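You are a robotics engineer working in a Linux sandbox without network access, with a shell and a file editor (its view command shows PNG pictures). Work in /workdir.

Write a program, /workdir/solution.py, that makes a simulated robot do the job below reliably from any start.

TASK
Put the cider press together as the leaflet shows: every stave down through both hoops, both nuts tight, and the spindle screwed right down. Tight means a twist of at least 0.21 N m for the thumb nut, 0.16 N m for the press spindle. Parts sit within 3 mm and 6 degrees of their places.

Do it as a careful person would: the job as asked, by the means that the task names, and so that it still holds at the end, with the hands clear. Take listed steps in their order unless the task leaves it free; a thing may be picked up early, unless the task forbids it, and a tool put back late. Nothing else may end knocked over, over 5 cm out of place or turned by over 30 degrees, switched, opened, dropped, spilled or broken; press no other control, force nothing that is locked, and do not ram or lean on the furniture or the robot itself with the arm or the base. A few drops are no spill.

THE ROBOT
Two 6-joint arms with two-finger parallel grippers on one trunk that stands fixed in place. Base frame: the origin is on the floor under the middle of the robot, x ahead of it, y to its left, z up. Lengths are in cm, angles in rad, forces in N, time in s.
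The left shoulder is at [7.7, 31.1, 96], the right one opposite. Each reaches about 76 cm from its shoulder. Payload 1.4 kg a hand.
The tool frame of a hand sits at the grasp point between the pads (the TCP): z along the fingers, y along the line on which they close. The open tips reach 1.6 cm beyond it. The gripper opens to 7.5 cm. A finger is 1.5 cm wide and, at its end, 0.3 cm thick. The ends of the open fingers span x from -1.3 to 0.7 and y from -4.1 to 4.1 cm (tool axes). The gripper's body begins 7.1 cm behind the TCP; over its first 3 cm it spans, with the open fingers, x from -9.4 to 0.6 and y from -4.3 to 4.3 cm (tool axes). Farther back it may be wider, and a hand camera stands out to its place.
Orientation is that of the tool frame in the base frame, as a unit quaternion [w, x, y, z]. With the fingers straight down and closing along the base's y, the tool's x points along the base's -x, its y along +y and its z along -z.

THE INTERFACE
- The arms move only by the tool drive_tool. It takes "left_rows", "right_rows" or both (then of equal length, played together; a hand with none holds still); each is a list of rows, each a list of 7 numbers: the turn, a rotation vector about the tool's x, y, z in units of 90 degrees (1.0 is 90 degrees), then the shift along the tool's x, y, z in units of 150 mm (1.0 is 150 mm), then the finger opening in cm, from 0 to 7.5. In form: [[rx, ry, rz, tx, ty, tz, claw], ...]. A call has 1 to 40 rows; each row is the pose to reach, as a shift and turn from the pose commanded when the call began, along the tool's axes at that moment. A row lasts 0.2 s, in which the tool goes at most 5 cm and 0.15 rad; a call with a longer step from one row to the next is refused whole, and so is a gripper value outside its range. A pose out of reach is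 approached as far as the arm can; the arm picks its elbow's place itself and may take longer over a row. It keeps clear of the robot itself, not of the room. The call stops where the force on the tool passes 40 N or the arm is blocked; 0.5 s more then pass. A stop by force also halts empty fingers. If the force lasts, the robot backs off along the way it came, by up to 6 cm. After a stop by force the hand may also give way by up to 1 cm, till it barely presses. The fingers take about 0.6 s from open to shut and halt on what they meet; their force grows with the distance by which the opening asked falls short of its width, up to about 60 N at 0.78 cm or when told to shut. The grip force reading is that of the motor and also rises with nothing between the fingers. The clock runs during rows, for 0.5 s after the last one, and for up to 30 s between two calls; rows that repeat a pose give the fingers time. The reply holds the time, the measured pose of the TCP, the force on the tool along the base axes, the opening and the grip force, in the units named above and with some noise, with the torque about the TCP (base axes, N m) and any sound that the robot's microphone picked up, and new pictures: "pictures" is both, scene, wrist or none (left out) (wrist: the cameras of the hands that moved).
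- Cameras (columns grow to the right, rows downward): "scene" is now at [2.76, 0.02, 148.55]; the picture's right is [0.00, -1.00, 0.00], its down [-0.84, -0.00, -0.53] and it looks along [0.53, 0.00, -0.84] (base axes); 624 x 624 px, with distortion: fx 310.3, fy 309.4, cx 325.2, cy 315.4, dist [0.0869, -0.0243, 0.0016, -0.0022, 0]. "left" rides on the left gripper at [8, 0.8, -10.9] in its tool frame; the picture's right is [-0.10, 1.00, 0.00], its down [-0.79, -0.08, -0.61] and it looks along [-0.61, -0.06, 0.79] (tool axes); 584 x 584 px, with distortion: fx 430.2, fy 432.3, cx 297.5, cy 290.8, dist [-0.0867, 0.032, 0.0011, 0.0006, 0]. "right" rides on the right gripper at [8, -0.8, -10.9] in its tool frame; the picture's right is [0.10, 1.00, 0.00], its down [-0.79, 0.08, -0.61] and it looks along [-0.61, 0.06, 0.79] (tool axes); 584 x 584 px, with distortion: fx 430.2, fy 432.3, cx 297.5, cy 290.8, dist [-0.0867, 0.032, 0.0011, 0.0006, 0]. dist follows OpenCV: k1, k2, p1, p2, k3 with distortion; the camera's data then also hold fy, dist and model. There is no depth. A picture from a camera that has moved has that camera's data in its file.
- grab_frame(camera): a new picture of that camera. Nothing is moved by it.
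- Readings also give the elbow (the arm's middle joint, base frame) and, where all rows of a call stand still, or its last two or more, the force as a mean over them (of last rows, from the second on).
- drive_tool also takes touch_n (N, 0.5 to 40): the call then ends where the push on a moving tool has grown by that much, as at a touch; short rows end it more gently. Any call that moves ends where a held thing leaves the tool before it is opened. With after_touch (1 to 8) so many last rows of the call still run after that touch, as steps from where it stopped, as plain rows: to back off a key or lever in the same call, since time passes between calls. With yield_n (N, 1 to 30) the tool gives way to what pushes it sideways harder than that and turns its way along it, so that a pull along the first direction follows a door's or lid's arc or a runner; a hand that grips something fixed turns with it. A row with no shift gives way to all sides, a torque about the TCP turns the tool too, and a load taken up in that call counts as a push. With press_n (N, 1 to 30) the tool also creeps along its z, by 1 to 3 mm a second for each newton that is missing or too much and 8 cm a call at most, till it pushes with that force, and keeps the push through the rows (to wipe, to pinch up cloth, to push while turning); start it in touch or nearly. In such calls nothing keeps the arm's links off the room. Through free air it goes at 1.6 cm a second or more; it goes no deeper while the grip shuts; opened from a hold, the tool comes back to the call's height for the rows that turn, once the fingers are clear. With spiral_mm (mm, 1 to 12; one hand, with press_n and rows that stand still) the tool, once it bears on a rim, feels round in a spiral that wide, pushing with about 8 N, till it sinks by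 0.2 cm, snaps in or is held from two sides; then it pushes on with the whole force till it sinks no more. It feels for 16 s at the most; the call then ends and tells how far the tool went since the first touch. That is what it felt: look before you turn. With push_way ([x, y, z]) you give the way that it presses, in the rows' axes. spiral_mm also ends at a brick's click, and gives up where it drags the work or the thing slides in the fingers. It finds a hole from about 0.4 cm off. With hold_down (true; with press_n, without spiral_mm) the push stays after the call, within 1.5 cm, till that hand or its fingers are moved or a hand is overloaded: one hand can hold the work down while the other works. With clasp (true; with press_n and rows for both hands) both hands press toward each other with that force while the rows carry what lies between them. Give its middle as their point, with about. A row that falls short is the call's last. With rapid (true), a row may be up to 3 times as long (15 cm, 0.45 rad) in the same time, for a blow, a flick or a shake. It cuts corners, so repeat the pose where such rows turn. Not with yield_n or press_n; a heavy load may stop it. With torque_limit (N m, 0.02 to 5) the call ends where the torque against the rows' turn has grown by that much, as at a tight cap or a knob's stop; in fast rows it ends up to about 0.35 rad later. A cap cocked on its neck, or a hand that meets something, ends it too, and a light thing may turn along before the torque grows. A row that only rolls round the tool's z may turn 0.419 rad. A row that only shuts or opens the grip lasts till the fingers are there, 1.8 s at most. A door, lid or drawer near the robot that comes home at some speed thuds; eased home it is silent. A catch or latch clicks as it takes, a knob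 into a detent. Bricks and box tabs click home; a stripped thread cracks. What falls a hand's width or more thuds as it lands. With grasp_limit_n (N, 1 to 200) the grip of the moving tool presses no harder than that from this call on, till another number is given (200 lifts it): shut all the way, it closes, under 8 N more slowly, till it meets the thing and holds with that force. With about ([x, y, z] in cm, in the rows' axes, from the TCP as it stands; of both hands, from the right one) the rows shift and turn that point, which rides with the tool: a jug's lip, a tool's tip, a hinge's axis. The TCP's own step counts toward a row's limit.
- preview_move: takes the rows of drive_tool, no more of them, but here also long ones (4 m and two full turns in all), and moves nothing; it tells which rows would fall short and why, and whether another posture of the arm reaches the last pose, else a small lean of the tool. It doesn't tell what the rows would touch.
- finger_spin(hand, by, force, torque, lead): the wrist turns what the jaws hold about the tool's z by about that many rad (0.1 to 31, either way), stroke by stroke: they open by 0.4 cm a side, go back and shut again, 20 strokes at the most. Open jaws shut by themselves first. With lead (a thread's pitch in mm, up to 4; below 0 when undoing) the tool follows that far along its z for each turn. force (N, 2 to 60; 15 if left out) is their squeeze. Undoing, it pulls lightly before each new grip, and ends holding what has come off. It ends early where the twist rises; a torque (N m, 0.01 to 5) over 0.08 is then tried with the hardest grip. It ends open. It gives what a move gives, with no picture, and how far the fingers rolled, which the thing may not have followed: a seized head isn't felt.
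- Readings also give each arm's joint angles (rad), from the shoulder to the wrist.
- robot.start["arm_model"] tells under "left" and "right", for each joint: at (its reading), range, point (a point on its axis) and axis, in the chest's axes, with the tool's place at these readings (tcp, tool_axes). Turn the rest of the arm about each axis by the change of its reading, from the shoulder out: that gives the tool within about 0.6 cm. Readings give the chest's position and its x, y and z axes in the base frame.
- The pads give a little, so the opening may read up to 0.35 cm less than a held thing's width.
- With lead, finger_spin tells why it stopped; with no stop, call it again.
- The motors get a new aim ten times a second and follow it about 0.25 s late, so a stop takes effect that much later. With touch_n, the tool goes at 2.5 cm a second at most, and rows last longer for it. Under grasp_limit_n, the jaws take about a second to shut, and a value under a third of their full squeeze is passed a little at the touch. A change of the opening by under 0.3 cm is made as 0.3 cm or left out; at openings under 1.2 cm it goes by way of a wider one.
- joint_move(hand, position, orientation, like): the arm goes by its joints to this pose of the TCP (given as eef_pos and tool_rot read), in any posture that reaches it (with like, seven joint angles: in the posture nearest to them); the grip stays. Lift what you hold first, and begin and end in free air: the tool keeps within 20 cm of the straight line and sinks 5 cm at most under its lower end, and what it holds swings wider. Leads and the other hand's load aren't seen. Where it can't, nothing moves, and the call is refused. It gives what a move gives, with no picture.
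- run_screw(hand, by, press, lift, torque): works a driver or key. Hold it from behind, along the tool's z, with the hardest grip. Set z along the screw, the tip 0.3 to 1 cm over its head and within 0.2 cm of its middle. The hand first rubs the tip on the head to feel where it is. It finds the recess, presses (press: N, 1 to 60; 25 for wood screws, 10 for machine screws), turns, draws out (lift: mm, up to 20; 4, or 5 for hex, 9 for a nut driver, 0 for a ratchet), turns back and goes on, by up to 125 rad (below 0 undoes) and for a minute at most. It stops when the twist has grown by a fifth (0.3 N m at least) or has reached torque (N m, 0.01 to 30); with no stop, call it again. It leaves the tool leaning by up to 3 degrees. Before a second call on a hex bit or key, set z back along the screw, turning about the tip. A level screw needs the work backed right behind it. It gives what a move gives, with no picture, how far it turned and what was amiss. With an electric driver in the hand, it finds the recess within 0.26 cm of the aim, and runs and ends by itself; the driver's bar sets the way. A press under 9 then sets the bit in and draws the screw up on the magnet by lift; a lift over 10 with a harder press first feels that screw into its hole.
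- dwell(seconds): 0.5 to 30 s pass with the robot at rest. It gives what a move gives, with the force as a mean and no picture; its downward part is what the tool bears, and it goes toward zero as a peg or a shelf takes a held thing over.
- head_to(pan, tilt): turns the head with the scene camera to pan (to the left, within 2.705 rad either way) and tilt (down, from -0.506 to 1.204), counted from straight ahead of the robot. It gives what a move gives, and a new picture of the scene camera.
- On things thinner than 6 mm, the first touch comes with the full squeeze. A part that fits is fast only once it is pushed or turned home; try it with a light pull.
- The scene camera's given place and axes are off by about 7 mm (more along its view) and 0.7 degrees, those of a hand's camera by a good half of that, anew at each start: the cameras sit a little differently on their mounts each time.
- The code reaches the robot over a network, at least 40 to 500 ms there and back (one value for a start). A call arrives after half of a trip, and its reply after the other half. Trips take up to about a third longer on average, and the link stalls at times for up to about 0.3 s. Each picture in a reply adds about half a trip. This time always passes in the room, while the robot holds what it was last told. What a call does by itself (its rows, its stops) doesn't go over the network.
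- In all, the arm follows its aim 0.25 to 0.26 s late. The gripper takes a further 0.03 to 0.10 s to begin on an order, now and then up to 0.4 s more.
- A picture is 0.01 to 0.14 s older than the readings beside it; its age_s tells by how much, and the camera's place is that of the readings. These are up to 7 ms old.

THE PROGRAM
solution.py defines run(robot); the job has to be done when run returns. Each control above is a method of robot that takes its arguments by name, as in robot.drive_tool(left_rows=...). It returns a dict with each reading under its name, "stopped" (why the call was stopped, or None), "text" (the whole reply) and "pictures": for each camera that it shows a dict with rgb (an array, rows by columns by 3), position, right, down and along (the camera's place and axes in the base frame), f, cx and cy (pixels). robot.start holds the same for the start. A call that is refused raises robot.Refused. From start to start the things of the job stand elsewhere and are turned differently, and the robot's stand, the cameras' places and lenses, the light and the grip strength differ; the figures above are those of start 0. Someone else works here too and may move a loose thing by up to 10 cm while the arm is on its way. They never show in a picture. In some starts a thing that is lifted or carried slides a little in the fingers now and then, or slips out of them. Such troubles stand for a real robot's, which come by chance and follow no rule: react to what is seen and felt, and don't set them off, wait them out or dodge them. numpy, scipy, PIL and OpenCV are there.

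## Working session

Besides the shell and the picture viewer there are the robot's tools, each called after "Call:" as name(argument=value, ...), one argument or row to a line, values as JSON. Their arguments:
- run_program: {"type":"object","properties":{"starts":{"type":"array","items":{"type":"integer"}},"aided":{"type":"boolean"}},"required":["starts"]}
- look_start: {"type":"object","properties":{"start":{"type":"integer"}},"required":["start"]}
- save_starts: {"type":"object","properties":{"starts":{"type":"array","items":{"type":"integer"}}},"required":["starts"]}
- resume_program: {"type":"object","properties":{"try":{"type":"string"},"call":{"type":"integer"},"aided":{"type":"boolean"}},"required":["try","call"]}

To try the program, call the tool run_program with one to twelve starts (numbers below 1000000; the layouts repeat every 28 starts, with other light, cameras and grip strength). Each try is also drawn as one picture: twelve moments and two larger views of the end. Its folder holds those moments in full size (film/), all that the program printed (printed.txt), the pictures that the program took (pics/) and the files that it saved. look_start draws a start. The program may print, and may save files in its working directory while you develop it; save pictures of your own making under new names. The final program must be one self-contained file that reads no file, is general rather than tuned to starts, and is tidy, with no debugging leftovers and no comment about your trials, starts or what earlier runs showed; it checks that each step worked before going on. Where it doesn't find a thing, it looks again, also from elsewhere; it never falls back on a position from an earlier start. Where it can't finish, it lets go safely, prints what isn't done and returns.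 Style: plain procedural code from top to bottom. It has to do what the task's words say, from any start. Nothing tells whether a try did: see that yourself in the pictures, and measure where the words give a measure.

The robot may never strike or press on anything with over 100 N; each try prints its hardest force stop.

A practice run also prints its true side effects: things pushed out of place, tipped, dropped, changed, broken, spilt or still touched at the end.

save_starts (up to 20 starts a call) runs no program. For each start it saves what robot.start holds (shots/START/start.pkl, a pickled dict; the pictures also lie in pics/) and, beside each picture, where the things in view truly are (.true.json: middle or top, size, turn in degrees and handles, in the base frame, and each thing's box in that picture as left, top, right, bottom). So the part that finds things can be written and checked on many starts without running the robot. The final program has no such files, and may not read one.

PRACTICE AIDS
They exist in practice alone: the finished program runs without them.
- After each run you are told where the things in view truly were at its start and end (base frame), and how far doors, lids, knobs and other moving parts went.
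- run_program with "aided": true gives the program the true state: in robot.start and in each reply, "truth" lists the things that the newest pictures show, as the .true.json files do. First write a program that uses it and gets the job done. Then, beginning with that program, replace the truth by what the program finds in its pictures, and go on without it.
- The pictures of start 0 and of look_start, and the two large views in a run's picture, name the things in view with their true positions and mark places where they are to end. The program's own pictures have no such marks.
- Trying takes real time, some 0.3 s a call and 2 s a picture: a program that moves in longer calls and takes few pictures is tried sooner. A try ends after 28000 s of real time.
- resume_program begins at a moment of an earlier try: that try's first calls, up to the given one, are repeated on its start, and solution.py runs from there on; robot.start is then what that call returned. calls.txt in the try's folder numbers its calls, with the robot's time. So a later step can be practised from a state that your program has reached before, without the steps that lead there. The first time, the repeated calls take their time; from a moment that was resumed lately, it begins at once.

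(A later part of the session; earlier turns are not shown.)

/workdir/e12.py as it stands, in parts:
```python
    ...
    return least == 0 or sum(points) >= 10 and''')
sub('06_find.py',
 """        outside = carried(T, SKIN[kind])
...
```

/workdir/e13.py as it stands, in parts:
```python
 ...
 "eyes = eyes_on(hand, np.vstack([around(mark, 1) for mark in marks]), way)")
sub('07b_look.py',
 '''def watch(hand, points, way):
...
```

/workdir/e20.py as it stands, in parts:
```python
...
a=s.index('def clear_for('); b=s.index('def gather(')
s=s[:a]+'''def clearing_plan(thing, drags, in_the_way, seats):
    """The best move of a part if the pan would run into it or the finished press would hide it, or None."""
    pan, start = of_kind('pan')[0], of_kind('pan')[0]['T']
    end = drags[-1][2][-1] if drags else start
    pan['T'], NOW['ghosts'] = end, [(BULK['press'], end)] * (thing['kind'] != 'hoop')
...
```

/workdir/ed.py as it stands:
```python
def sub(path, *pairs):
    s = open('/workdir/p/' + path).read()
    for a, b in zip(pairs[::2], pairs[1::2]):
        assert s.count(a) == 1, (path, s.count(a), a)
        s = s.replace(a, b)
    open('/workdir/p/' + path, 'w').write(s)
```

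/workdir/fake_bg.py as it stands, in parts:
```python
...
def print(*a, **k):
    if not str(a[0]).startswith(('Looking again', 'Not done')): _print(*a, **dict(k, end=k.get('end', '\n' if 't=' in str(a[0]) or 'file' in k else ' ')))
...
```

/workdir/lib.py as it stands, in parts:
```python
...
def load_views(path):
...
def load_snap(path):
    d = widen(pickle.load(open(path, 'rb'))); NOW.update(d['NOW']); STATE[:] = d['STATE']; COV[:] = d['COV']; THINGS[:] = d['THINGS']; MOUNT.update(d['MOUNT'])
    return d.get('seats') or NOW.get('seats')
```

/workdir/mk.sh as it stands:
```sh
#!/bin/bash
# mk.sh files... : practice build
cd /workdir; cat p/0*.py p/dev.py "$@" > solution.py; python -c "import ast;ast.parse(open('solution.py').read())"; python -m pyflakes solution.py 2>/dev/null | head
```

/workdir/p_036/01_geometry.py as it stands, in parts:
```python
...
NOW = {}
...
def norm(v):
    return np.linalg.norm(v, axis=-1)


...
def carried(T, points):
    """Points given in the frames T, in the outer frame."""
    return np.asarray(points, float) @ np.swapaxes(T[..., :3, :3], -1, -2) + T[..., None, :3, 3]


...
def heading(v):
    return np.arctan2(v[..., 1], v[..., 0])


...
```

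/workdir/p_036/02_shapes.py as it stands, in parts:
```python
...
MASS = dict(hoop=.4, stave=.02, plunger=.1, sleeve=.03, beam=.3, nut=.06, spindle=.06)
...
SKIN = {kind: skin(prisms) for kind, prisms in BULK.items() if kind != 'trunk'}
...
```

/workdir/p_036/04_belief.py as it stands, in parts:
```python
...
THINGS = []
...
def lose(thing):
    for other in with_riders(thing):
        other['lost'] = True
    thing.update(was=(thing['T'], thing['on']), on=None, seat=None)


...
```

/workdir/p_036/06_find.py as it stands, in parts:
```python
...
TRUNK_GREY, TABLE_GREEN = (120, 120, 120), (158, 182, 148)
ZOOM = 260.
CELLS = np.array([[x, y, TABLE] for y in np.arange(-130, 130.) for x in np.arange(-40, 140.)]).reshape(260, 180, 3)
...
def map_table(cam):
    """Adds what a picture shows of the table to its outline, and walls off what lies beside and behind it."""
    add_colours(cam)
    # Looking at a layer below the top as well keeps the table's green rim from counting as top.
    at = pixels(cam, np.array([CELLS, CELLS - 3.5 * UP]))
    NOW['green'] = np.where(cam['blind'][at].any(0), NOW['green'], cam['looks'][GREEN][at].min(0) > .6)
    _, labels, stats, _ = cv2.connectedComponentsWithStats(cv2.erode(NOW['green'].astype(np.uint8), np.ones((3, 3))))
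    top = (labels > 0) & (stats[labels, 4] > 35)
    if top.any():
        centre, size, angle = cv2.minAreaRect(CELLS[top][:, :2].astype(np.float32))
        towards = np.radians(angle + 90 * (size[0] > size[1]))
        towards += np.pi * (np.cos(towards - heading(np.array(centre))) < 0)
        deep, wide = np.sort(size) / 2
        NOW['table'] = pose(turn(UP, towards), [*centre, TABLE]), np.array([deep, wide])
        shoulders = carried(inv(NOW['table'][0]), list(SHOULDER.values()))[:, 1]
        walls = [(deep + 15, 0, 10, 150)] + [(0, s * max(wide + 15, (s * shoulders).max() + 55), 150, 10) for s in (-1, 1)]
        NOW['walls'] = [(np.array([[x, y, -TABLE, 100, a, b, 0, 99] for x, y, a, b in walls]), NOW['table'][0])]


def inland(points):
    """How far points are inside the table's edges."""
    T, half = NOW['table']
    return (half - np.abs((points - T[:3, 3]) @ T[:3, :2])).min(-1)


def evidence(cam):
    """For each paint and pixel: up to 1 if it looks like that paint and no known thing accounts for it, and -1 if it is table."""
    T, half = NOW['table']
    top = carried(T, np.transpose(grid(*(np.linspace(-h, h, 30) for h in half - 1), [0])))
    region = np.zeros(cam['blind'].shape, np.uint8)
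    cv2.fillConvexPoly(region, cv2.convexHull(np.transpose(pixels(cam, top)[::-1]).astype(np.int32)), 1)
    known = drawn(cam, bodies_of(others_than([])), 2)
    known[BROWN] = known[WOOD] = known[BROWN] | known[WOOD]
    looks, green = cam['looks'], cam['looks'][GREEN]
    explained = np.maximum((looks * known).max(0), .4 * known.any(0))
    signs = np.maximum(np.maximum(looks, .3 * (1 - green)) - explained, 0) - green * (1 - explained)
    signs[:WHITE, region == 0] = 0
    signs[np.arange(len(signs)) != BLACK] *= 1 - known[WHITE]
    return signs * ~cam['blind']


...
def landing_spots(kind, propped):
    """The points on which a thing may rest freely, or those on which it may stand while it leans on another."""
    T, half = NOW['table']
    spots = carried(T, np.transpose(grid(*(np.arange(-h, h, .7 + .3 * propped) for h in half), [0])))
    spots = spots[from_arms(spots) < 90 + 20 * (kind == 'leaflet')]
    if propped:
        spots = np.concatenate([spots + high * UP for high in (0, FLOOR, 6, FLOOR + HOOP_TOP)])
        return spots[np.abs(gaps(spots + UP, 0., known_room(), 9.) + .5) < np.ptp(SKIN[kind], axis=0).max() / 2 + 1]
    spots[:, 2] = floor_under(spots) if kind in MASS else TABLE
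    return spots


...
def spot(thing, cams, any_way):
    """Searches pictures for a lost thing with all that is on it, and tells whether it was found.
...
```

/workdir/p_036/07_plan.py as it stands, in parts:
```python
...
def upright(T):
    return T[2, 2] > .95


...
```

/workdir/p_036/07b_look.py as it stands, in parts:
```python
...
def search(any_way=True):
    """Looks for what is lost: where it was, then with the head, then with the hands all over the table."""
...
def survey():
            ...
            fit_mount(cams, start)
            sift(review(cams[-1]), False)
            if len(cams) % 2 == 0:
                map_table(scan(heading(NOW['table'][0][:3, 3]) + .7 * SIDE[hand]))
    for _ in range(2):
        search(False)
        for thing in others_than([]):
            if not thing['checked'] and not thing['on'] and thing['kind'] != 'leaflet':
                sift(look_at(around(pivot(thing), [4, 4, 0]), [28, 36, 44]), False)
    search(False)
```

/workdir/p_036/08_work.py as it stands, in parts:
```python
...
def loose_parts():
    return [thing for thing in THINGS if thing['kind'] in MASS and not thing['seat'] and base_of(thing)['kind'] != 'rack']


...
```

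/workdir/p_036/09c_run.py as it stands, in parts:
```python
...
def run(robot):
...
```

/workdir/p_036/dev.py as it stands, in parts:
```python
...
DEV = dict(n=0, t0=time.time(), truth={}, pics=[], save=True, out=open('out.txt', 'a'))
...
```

View /workdir/v/a.png

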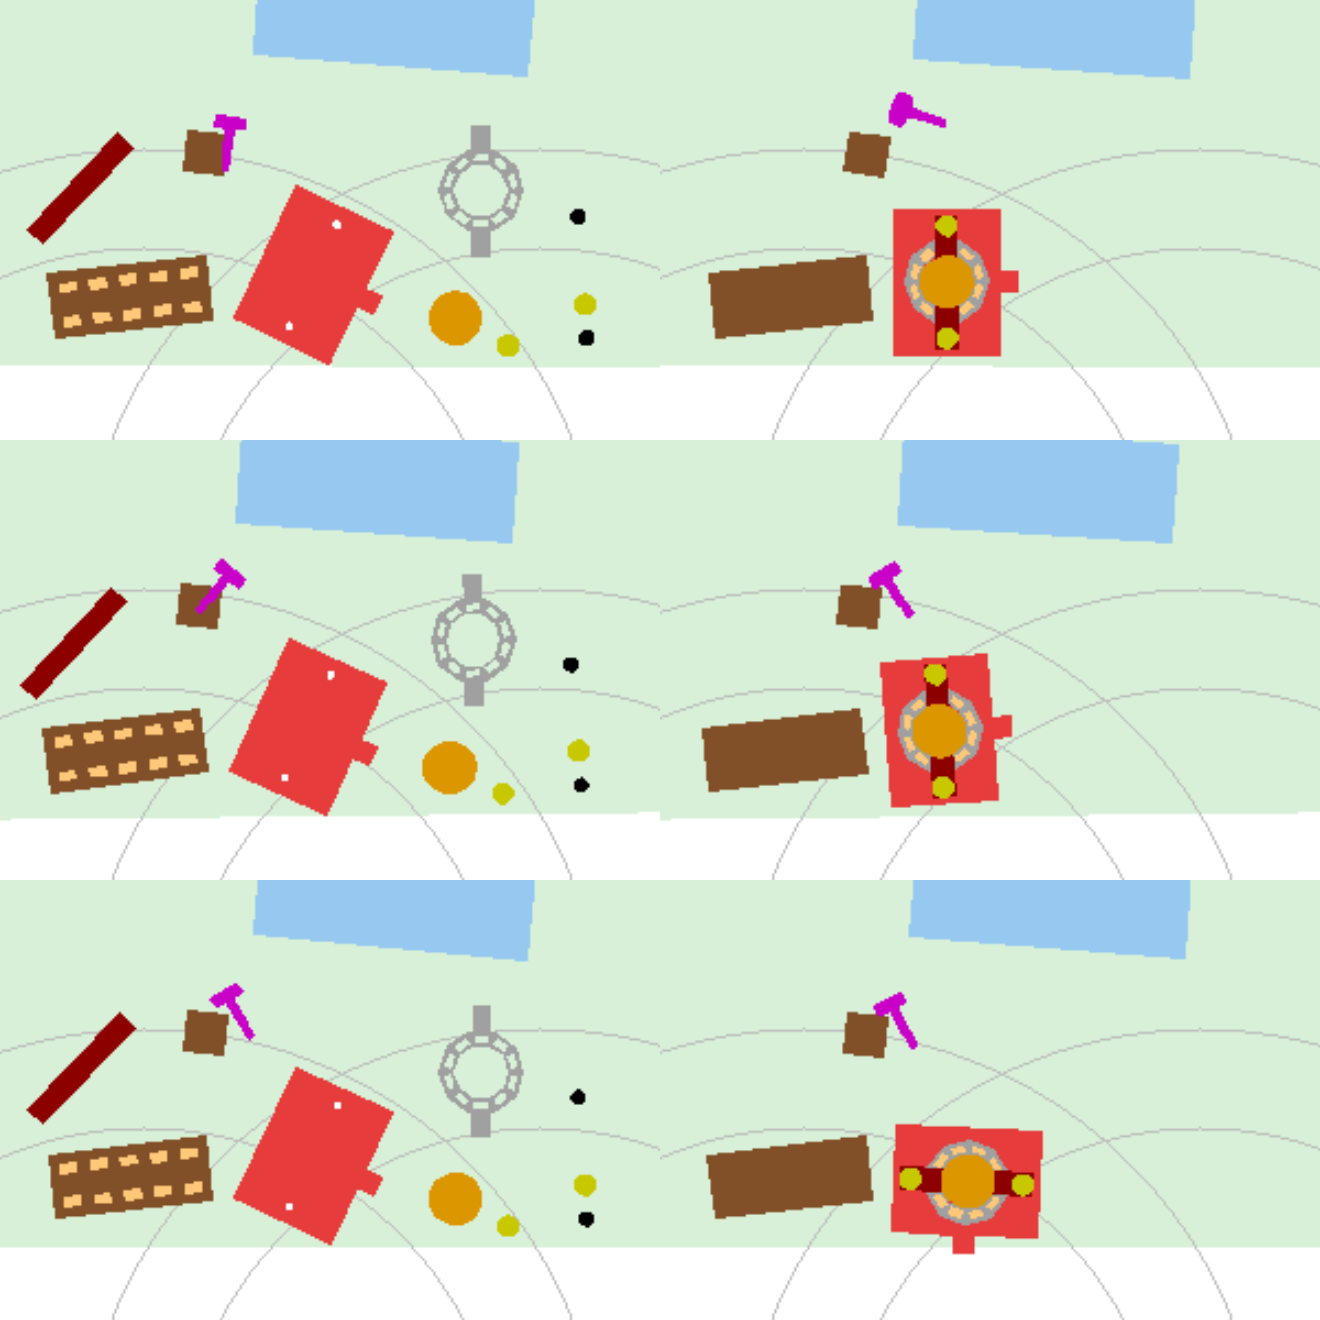

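```bash
cd /workdir; grep -n "GREEN, \|= range" p/02_shapes.py | head -3; cat > t61.py <<'E'
exec(open('/workdir/lib.py').read())
rows=[]
for f in sorted(glob.glob('/workdir/runs/03[3-6]_start*/snap_survey.pkl')):
    load_snap(f); T,h=NOW['table']; run=f.split('/')[-2]; k=int(run.split('start')[1])%28
    parts=[t for t in THINGS if t['kind'] in MASS and not t['on'] and not t['lost']]
    m=min((inland(carried(t['T'],SKIN[t['kind']])).min(),t['kind']) for t in parts)
    rows.append((k,run,'front %.1f depth %.1f wide %.1f yaw %.0f'%(norm(T[:2,3])*np.cos(heading(T[:3,3])-heading(T[:3,0]))-h[0],2*h[0],2*h[1],np.degrees(heading(T[:3,0]))),'min inland %.1f %s'%m))
for r in sorted(rows): print(*r)
E
OMP_NUM_THREADS=1 python t61.py
```

```text
5:GREEN, RED, WOOD, BLACK, STEEL, BRASS, BROWN, HOLE, WHITE = range(9)
0 033_start168 front 42.0 depth 78.0 wide 128.0 yaw -0 min inland -0.8 plunger
0 035_start196 front 41.0 depth 77.0 wide 125.0 yaw -0 min inland -0.7 plunger
1 035_start197 front 41.0 depth 80.0 wide 126.0 yaw -0 min inland -0.1 plunger
2 033_start142 front 42.0 depth 82.0 wide 130.0 yaw -0 min inland 0.3 plunger
3 033_start171 front 32.0 depth 78.0 wide 126.0 yaw -0 min inland 0.9 sleeve
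4 033_start144 front 41.0 depth 79.0 wide 126.0 yaw -0 min inland -0.2 plunger
4 034_start144 front 41.0 depth 78.0 wide 125.0 yaw -0 min inland 0.0 plunger
4 035_start144 front 41.0 depth 79.0 wide 125.0 yaw -0 min inland -0.2 plunger
4 035_start200 front 42.0 depth 83.0 wide 131.0 yaw -0 min inland 1.1 plunger
4 036_start144 front 41.0 depth 78.0 wide 124.0 yaw -0 min inland -0.1 plunger
4 036_start312 front 40.6 depth 78.1 wide 124.5 yaw -1 min inland -0.1 plunger
5 035_start201 front 31.0 depth 79.0 wide 125.0 yaw -0 min inland 3.1 plunger
6 033_start174 front 40.0 depth 78.0 wide 124.0 yaw -0 min inland -0.1 plunger
7 035_start203 front 43.0 depth 80.0 wide 129.0 yaw 0 min inland 1.4 nut
7 036_start203 front 43.0 depth 80.0 wide 129.0 yaw -0 min inland 1.5 nut
7 036_start315 front 41.5 depth 77.8 wide 126.5 yaw 1 min inland 1.5 nut
8 033_start176 front 41.4 depth 78.0 wide 127.4 yaw 1 min inland -1.9 sleeve
8 036_start316 front 42.0 depth 78.0 wide 127.0 yaw 0 min inland 4.1 plunger
9 035_start205 front 41.0 depth 77.0 wide 125.0 yaw -0 min inland 2.4 plunger
10 033_start178 front 42.0 depth 80.0 wide 128.0 yaw -0 min inland 2.8 plunger
11 033_start151 front 35.7 depth 78.6 wide 178.8 yaw -44 min inland 2.0 nut
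11 035_start207 front 36.1 depth 77.8 wide 125.2 yaw -45 min inland 1.6 nut
12 035_start208 front 35.9 depth 76.6 wide 125.1 yaw -1 min inland 0.5 sleeve
12 036_start320 front 35.0 depth 79.0 wide 124.0 yaw -0 min inland 1.1 sleeve
13 033_start181 front 31.0 depth 79.0 wide 126.0 yaw -0 min inland 0.9 plunger
13 035_start209 front 31.0 depth 80.0 wide 124.0 yaw -0 min inland 0.4 plunger
14 033_start154 front 41.0 depth 79.0 wide 126.0 yaw -0 min inland 2.0 nut
14 035_start210 front 41.0 depth 78.0 wide 126.0 yaw -0 min inland 0.8 nut
14 036_start210 front 41.0 depth 78.0 wide 126.0 yaw 0 min inland 0.8 nut
14 036_start322 front 41.0 depth 79.0 wide 127.0 yaw -0 min inland 2.2 nut
15 033_start183 front 40.0 depth 78.0 wide 125.0 yaw -0 min inland 2.7 plunger
15 034_start183 front 40.0 depth 78.0 wide 125.0 yaw 0 min inland 2.8 plunger
16 033_start184 front 36.0 depth 79.0 wide 126.0 yaw 0 min inland 2.5 sleeve
16 036_start324 front 36.0 depth 79.0 wide 125.0 yaw -0 min inland 2.9 sleeve
17 034_start185 front 41.0 depth 78.0 wide 126.0 yaw -0 min inland 3.8 plunger
18 034_start186 front 42.0 depth 78.0 wide 128.0 yaw -0 min inland -0.0 sleeve
18 036_start186 front 42.0 depth 78.0 wide 128.0 yaw -0 min inland -0.1 sleeve
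18 036_start326 front 41.4 depth 77.7 wide 126.2 yaw 1 min inland -0.7 sleeve
19 034_start187 front 25.1 depth 78.5 wide 124.4 yaw -1 min inland 1.9 plunger
20 034_start188 front 36.0 depth 80.0 wide 127.0 yaw 0 min inland 2.6 nut
21 034_start189 front 41.8 depth 77.5 wide 127.1 yaw 1 min inland 7.4 sleeve
22 034_start190 front 25.0 depth 79.0 wide 125.0 yaw -0 min inland -0.6 beam
23 034_start191 front 26.0 depth 79.0 wide 127.0 yaw -0 min inland 4.0 beam
24 034_start192 front 36.0 depth 78.0 wide 125.0 yaw -0 min inland 0.2 nut
25 034_start193 front 42.0 depth 77.0 wide 127.0 yaw -0 min inland 6.9 sleeve
26 035_start222 front 37.6 depth 78.5 wide 128.3 yaw 1 min inland 0.4 sleeve
27 034_start195 front 36.0 depth 79.0 wide 126.0 yaw 0 min inland 4.5 nut
27 036_start335 front 35.4 depth 79.3 wide 124.4 yaw -1 min inland 4.6 nut
```

```bash
cd /workdir; cat > t62.py <<'E'
exec(open('/workdir/lib.py').read())
ims=[]
for run in ('033_start151','035_start207','036_start316','035_start200'):
    load_snap(f'/workdir/runs/{run}/snap_survey.pkl'); im=np.dstack([NOW['green']*255]*3).astype(np.uint8)
    T,h=NOW['table']; P=carried(T, np.array([[-1, -1, 0], [1, -1, 0], [1, 1, 0], [-1, 1, 0]]) * np.r_[h, 0])
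    cv2.polylines(im,[np.c_[P[:,0]+40,P[:,1]+130].astype(np.int32)],True,(0,0,255)); ims.append(cv2.resize(im,None,fx=2,fy=2,interpolation=0))
cv2.imwrite('/workdir/v/a.png',np.hstack(ims))
E
OMP_NUM_THREADS=1 python t62.py
```

```text
(no output)
```

View /workdir/v/a.png

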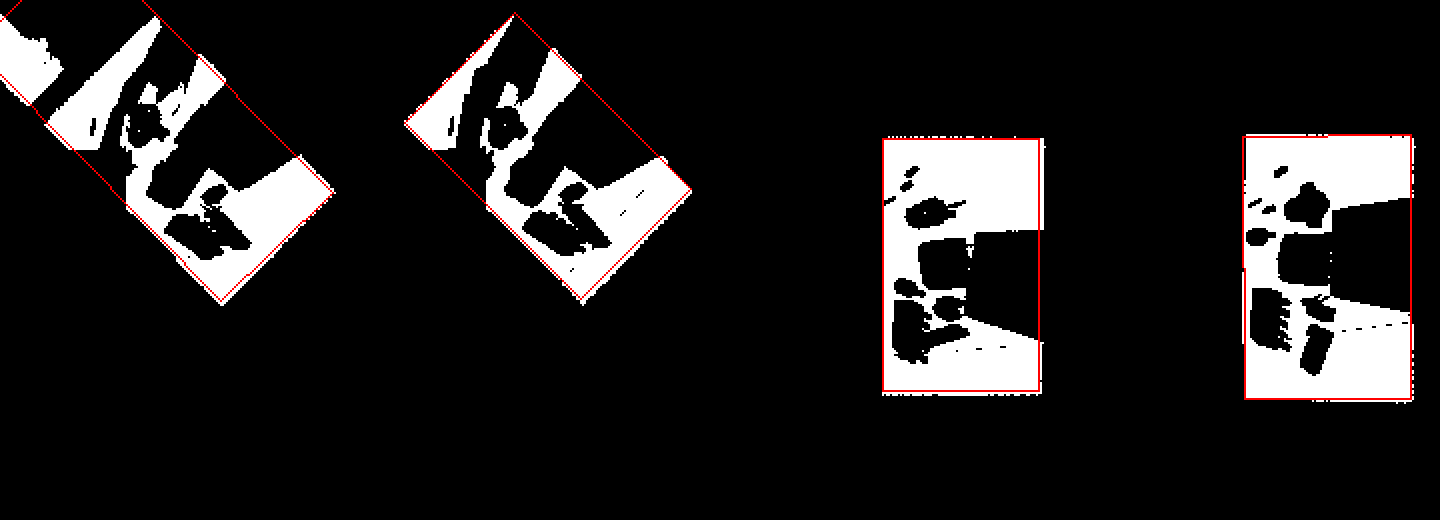

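```bash
cd /workdir; cat > e1.py <<'E'
from ed import sub
sub('06_find.py',
"""    top = (labels > 0) & (stats[labels, 4] > 35)
    if top.any():
        centre, size, angle = cv2.minAreaRect(CELLS[top][:, :2].astype(np.float32))
""",
"""    top = np.zeros((0, 2), np.float32)
    for label in np.argsort(-stats[:, 4]):
        more = np.r_[top, CELLS[labels == label, :2].astype(np.float32)]
        if label and stats[label, 4] > 35 and (not len(top) or max(cv2.minAreaRect(more)[1]) < LONGEST_TABLE):
            top = more
    if len(top):
        centre, size, angle = cv2.minAreaRect(top)
""",
"ZOOM = 260.", "ZOOM, LONGEST_TABLE = 260., 140.",
"for h in half - 1), [0])))", "for h in half + 2), [0])))",
"""(np.arange(-h, h, .7 + .3 * propped) for h in half)""", """(np.arange(-h, h, .7 + .3 * propped) for h in half + 4)""",
"""stand while it leans on another.\"\"\"
""", """stand while it leans on another.

    They go beyond the table's outline, which is drawn on the safe side.
    \"\"\"
""")
sub('07b_look.py',
"""[28, 36, 44]), False)
    search(False)
""", """[28, 36, 44]), False)
    search(False)
    # One view from afar does not tell which way a lying part points, so it is searched for again from close by.
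    for thing in loose_parts():
        if not upright(thing['T']):
            lose(thing)
""")
E
python e1.py; cat ed.py; grep -n "def lose" -A14 p/04_belief.py; ls runs/036_start316/views*.pkl | wc -l; grep "VIEWS" runs/036_start316/out.txt | head -20
```

```text
def sub(path, *pairs):
    s = open('/workdir/p/' + path).read()
    for a, b in zip(pairs[::2], pairs[1::2]):
        assert s.count(a) == 1, (path, s.count(a), a)
        s = s.replace(a, b)
    open('/workdir/p/' + path, 'w').write(s)
212:def lose(thing):
213-    for other in with_riders(thing):
214-        other['lost'] = True
215-    thing.update(was=(thing['T'], thing['on']), on=None, seat=None)
216-
217-
218-def lost_things():
219-    return [thing for thing in THINGS if thing['lost'] and not thing['on']]
220-
221-
222-def set_load(hand, mass):
223-    at = AT[hand][LOAD]
224-    COV[at], COV[:, at] = 0, 0
225-    STATE[at], COV[at, at] = mass, (mass / 2) ** 2
226-
146
[90 179]   VIEWS 1 sleeve (scene) (((40.50 -28.50 76.80) 0) ((72.40 -26.80 76.80) 0))
[91 183]   VIEWS 2 sleeve (scene) (((40.50 -28.50 76.80) 0) ((72.40 -26.80 76.80) 0))
[92 187]   VIEWS 3 sleeve (scene) (((40.50 -28.50 76.80) 0) ((72.40 -26.80 76.80) 0))
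[97 205]   VIEWS 4 sleeve (right left) (((40.50 -28.50 76.80) 0) ((72.40 -26.80 76.80) 0))
[99 214]   VIEWS 5 sleeve (left) (((40.50 -28.50 76.80) 0) ((72.40 -26.80 76.80) 0))
[101 220]   VIEWS 6 sleeve (right) (((40.50 -28.50 76.80) 0) ((72.40 -26.80 76.80) 0))
[103 225]   VIEWS 7 sleeve (right) (((40.50 -28.50 76.80) 0) ((72.40 -26.80 76.80) 0))
[105 229]   VIEWS 8 sleeve (left) (((40.50 -28.50 76.80) 0) ((72.40 -26.80 76.80) 0))
[107 235]   VIEWS 9 sleeve (left) (((40.50 -28.50 76.80) 0) ((72.40 -26.80 76.80) 0))
[109 240]   VIEWS 10 sleeve (right) (((40.50 -28.50 76.80) 0) ((72.40 -26.80 76.80) 0))
[111 247]   VIEWS 11 sleeve (right) (((40.50 -28.50 76.80) 0) ((72.40 -26.80 76.80) 0))
[113 251]   VIEWS 12 sleeve (left) (((40.50 -28.50 76.80) 0) ((72.40 -26.80 76.80) 0))
[115 256]   VIEWS 13 sleeve (left) (((40.50 -28.50 76.80) 0) ((72.40 -26.80 76.80) 0))
[117 261]   VIEWS 14 sleeve (right) (((40.50 -28.50 76.80) 0) ((72.40 -26.80 76.80) 0))
[119 267]   VIEWS 15 sleeve (right) (((40.50 -28.50 76.80) 0) ((72.40 -26.80 76.80) 0))
[121 272]   VIEWS 16 sleeve (left) (((40.50 -28.50 76.80) 0) ((72.40 -26.80 76.80) 0))
[123 277]   VIEWS 17 sleeve (left) (((40.50 -28.50 76.80) 0) ((72.40 -26.80 76.80) 0))
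[125 282]   VIEWS 18 sleeve (right) (((40.50 -28.50 76.80) 0) ((72.40 -26.80 76.80) 0))
[127 288]   VIEWS 19 sleeve (right) (((40.50 -28.50 76.80) 0) ((72.40 -26.80 76.80) 0))
[129 292]   VIEWS 20 sleeve (left) (((40.50 -28.50 76.80) 0) ((72.40 -26.80 76.80) 0))
```

```bash
cd /workdir; cat > t63.py <<'E'
exec(open('/workdir/lib.py').read())
DEV['out']=open('/dev/null','w'); trace_views=lambda *a:None
for n in (1,2,3,5,6,7,8,9,10,11,12,13):
    thing,cams=load_views(f'/workdir/runs/036_start316/views{n}.pkl')
    see=lambda *a:None
    ok=spot(thing,cams,n>3); print(n,[c['name'] for c in cams],ok,ok and thing['T'][:3,3].round(1),ok and thing['T'][2,2].round(2))
E
OMP_NUM_THREADS=1 python t63.py; grep "spot sleeve" runs/036_start316/out.txt | head -24 | cut -c1-110
```

```text
1 ['scene'] True [40.60 -28.20 74.00] 1.0
2 ['scene'] True [40.70 -28.40 74.00] 1.0
3 ['scene'] True [40.70 -28.40 74.00] 1.0
5 ['left'] False False False
6 ['right'] True [40.60 -28.30 74.00] 1.0
7 ['right'] False False False
8 ['left'] False False False
9 ['left'] False False False
10 ['right'] False False False
11 ['right'] True [43.70 -63.50 75.00] 0.0
12 ['left'] False False False
13 ['left'] False False False
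[7 16]     spot sleeve [72.69 -25.84 76.80] yaw 0 tilt 0 0.54 0.53  3.00 
[7 16]     spot sleeve [60.85 -25.43 76.81] yaw -0 tilt 0 0.17 0.28  -0.85 
[7 16]     spot sleeve [41.87 -28.04 76.81] yaw -0 tilt 0 0.10 0.26  3.00 
[7 16]     spot sleeve [58.69 -1.90 76.80] yaw -0 tilt 0 0.01 0.05  -0.58 
[7 16]     spot sleeve [57.31 -24.31 76.80] yaw -0 tilt 0 0.03 0.15  -0.11 
[10 26]     spot sleeve [59.03 6.38 76.81] yaw -0 tilt 0 0.07 0.09  -0.04 
[10 26]     spot sleeve [55.99 8.64 76.80] yaw -0 tilt 0 0.04 0.16  2.83 
[10 26]     spot sleeve [69.34 20.63 76.81] yaw -0 tilt 0 0.13 0.16  -0.19 
[10 26]     spot sleeve [90.47 28.78 76.81] yaw -0 tilt 0 0.07 0.05  -1.63 
[13 30]     spot sleeve [52.40 -21.50 76.80] yaw 0 tilt 0 0.17 0.17  -0.95 
[13 30]     spot sleeve [55.08 -25.58 76.79] yaw -0 tilt 0 0.12 0.25  -1.02 
[13 30]     spot sleeve [60.21 -16.70 76.81] yaw -0 tilt 0 0.15 0.26  -1.02 
[13 30]     spot sleeve [59.57 2.98 76.81] yaw 0 tilt 0 -0.03 0.02  -1.02 
[13 30]     spot sleeve [60.24 7.85 76.81] yaw -0 tilt 0 0.00 0.02  -1.04 
[13 30]     spot sleeve [69.20 21.49 76.80] yaw 0 tilt 0 0.08 0.22  -0.41 
[13 30]     spot sleeve [56.06 -16.73 76.81] yaw -0 tilt 0 0.06 0.04  -0.96 
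[17 36]     spot sleeve [89.60 28.90 76.81] yaw -0 tilt 0 0.14 0.00  -1.71 
[17 36]     spot sleeve [86.11 28.90 76.81] yaw -0 tilt 0 0.01 0.01  -1.21 
[24 45]     spot sleeve [70.70 21.90 76.80] yaw 0 tilt 0 0.00 0.00  -1.05 
[24 45]     spot sleeve [58.42 -2.62 76.79] yaw -0 tilt 0 -0.06 0.06  -0.58 
[24 45]     spot sleeve [92.39 -12.39 76.80] yaw 0 tilt 0 0.05 0.00  -1.03 
[24 45]     spot sleeve [59.90 8.72 76.80] yaw -0 tilt 0 -0.02 0.12  -0.54 
[27 49]     spot sleeve [60.73 -16.78 76.80] yaw 0 tilt 0 -0.00 0.09  -0.91 
[27 49]     spot sleeve [62.29 -26.47 76.80] yaw 0 tilt 0 -0.09 0.02  -0.82 
```

```bash
cd /workdir; cat > e1.py <<'E'
from ed import sub
sub('06_find.py', "in half + 2)", "in half + [2, -1])", "in half + 4)", "in half + [4, 0])", "They go beyond the table's outline, which is drawn on the safe side.", "They go beyond the table's front edge, which is mapped on the safe side.")
E
python e1.py; OMP_NUM_THREADS=1 python t63.py; cat ends.py; OMP_NUM_THREADS=1 python ends.py 036_start210 036_start144 036_start186 036_start312 036_start322 036_start326 036_start320 036_start335 036_start324
```

```text
1 ['scene'] True [40.60 -28.20 74.00] 1.0
2 ['scene'] True [40.70 -28.20 74.00] 1.0
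3 ['scene'] True [40.70 -28.30 74.00] 1.0
5 ['left'] False False False
6 ['right'] True [40.60 -28.30 74.00] 1.0
7 ['right'] False False False
8 ['left'] False False False
9 ['left'] False False False
10 ['right'] False False False
11 ['right'] False False False
12 ['left'] False False False
13 ['left'] False False False
# ends.py run... : the last hand picture of each run, upright and cropped -> v/a.png
import cv2, numpy as np, sys, glob
ims = []
for r in sys.argv[1:]:
    f = sorted((p for p in glob.glob(f'/workdir/runs/{r}/pics/*.png') if 'scene' not in p), key=lambda p: int(p.split('/')[-1].split('_')[0]))[-1]
    im = cv2.imread(f)[::-1, ::-1][170:584, 85:499].copy(); cv2.putText(im, r[-3:], (5, 25), 0, .8, (0, 0, 255), 2); ims.append(im)
ims += [ims[0] * 0] * (-len(ims) % 4)
cv2.imwrite('/workdir/v/a.png', np.vstack([np.hstack(ims[i:i + 4]) for i in range(0, len(ims), 4)]))
```

View /workdir/v/a.png

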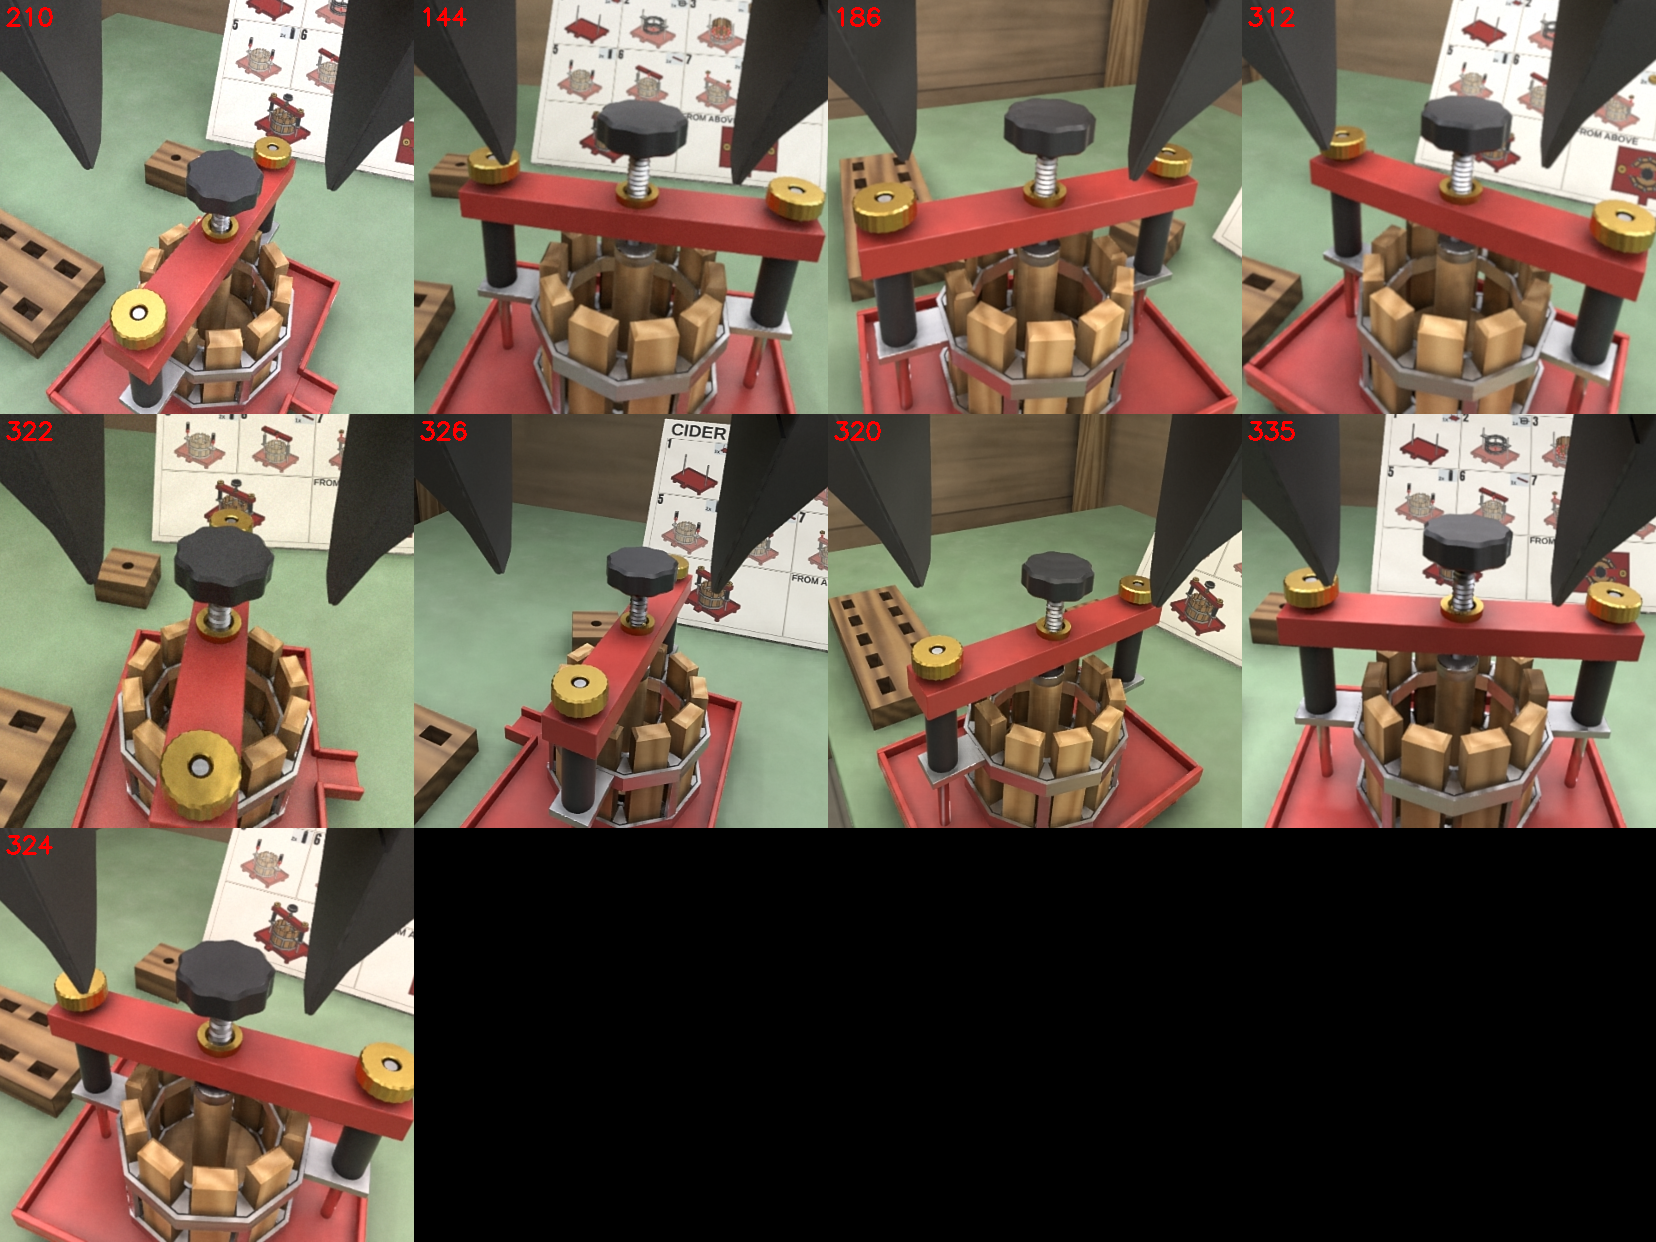

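```bash
cd /workdir; cat fk.sh; ./mk.sh; timeout 560 ./fk.sh 7:1 18:2 11:3 4:4 2>&1 | tail -12 | cut -c1-200
```

```text
#!/bin/bash
# fk.sh layout[:seed]... : fake on two cores
cd /workdir; export OMP_NUM_THREADS=1
printf '%s\n' "$@" | xargs -P 2 -I{} bash -c 'a={}; k=${a%%:*}; [[ $a == *:* ]] && export SEED=${a##*:}; timeout 1500 python fake.py $k > /tmp/fk_$a.txt 2>&1; cat /tmp/fk_$a.txt | tr -d "\n\047" | sed "s/The press is put together./OK/; s/fell \[\] //; s/moved \[\] //; s/reach 0//; s/fetch 0 //; s/lasso 0 //" | cut -c1-300; echo' | grep .
18 2 OK    t=1028 calls=386 pics=220 cpu=33 awk 10.5 drags 0 relays [] minworth 0.19 drops [1.8] strokes [160, 70, 160, 120] 
7 1 OK    t=1113 calls=416 pics=233 cpu=54 awk 6.4 drags 2 relays [spindle] minworth 0.25 drops [1.2] strokes [70, 200, 70, 130] 
11 3 OK    t=1091 calls=357 pics=220 cpu=44 awk 6.3 drags 0 relays [spindle] minworth 0.44 drops [] strokes [170, 200, 200, 200] 
4 4 OK    t=1171 calls=427 pics=243 cpu=116 awk 8.1 drags 3 relays [plunger, beam, spindle] minworth 0.44 drops [1.8, 1.8, 0.6, 1.2] strokes [150, 140, 150, 110] 
```

```bash
cd /workdir; rm -rf p_037; cp -r p p_037; ./mk.sh; df -h /workdir | tail -1
```

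```text
/dev/vda        252G   19G   63G  23% /
```

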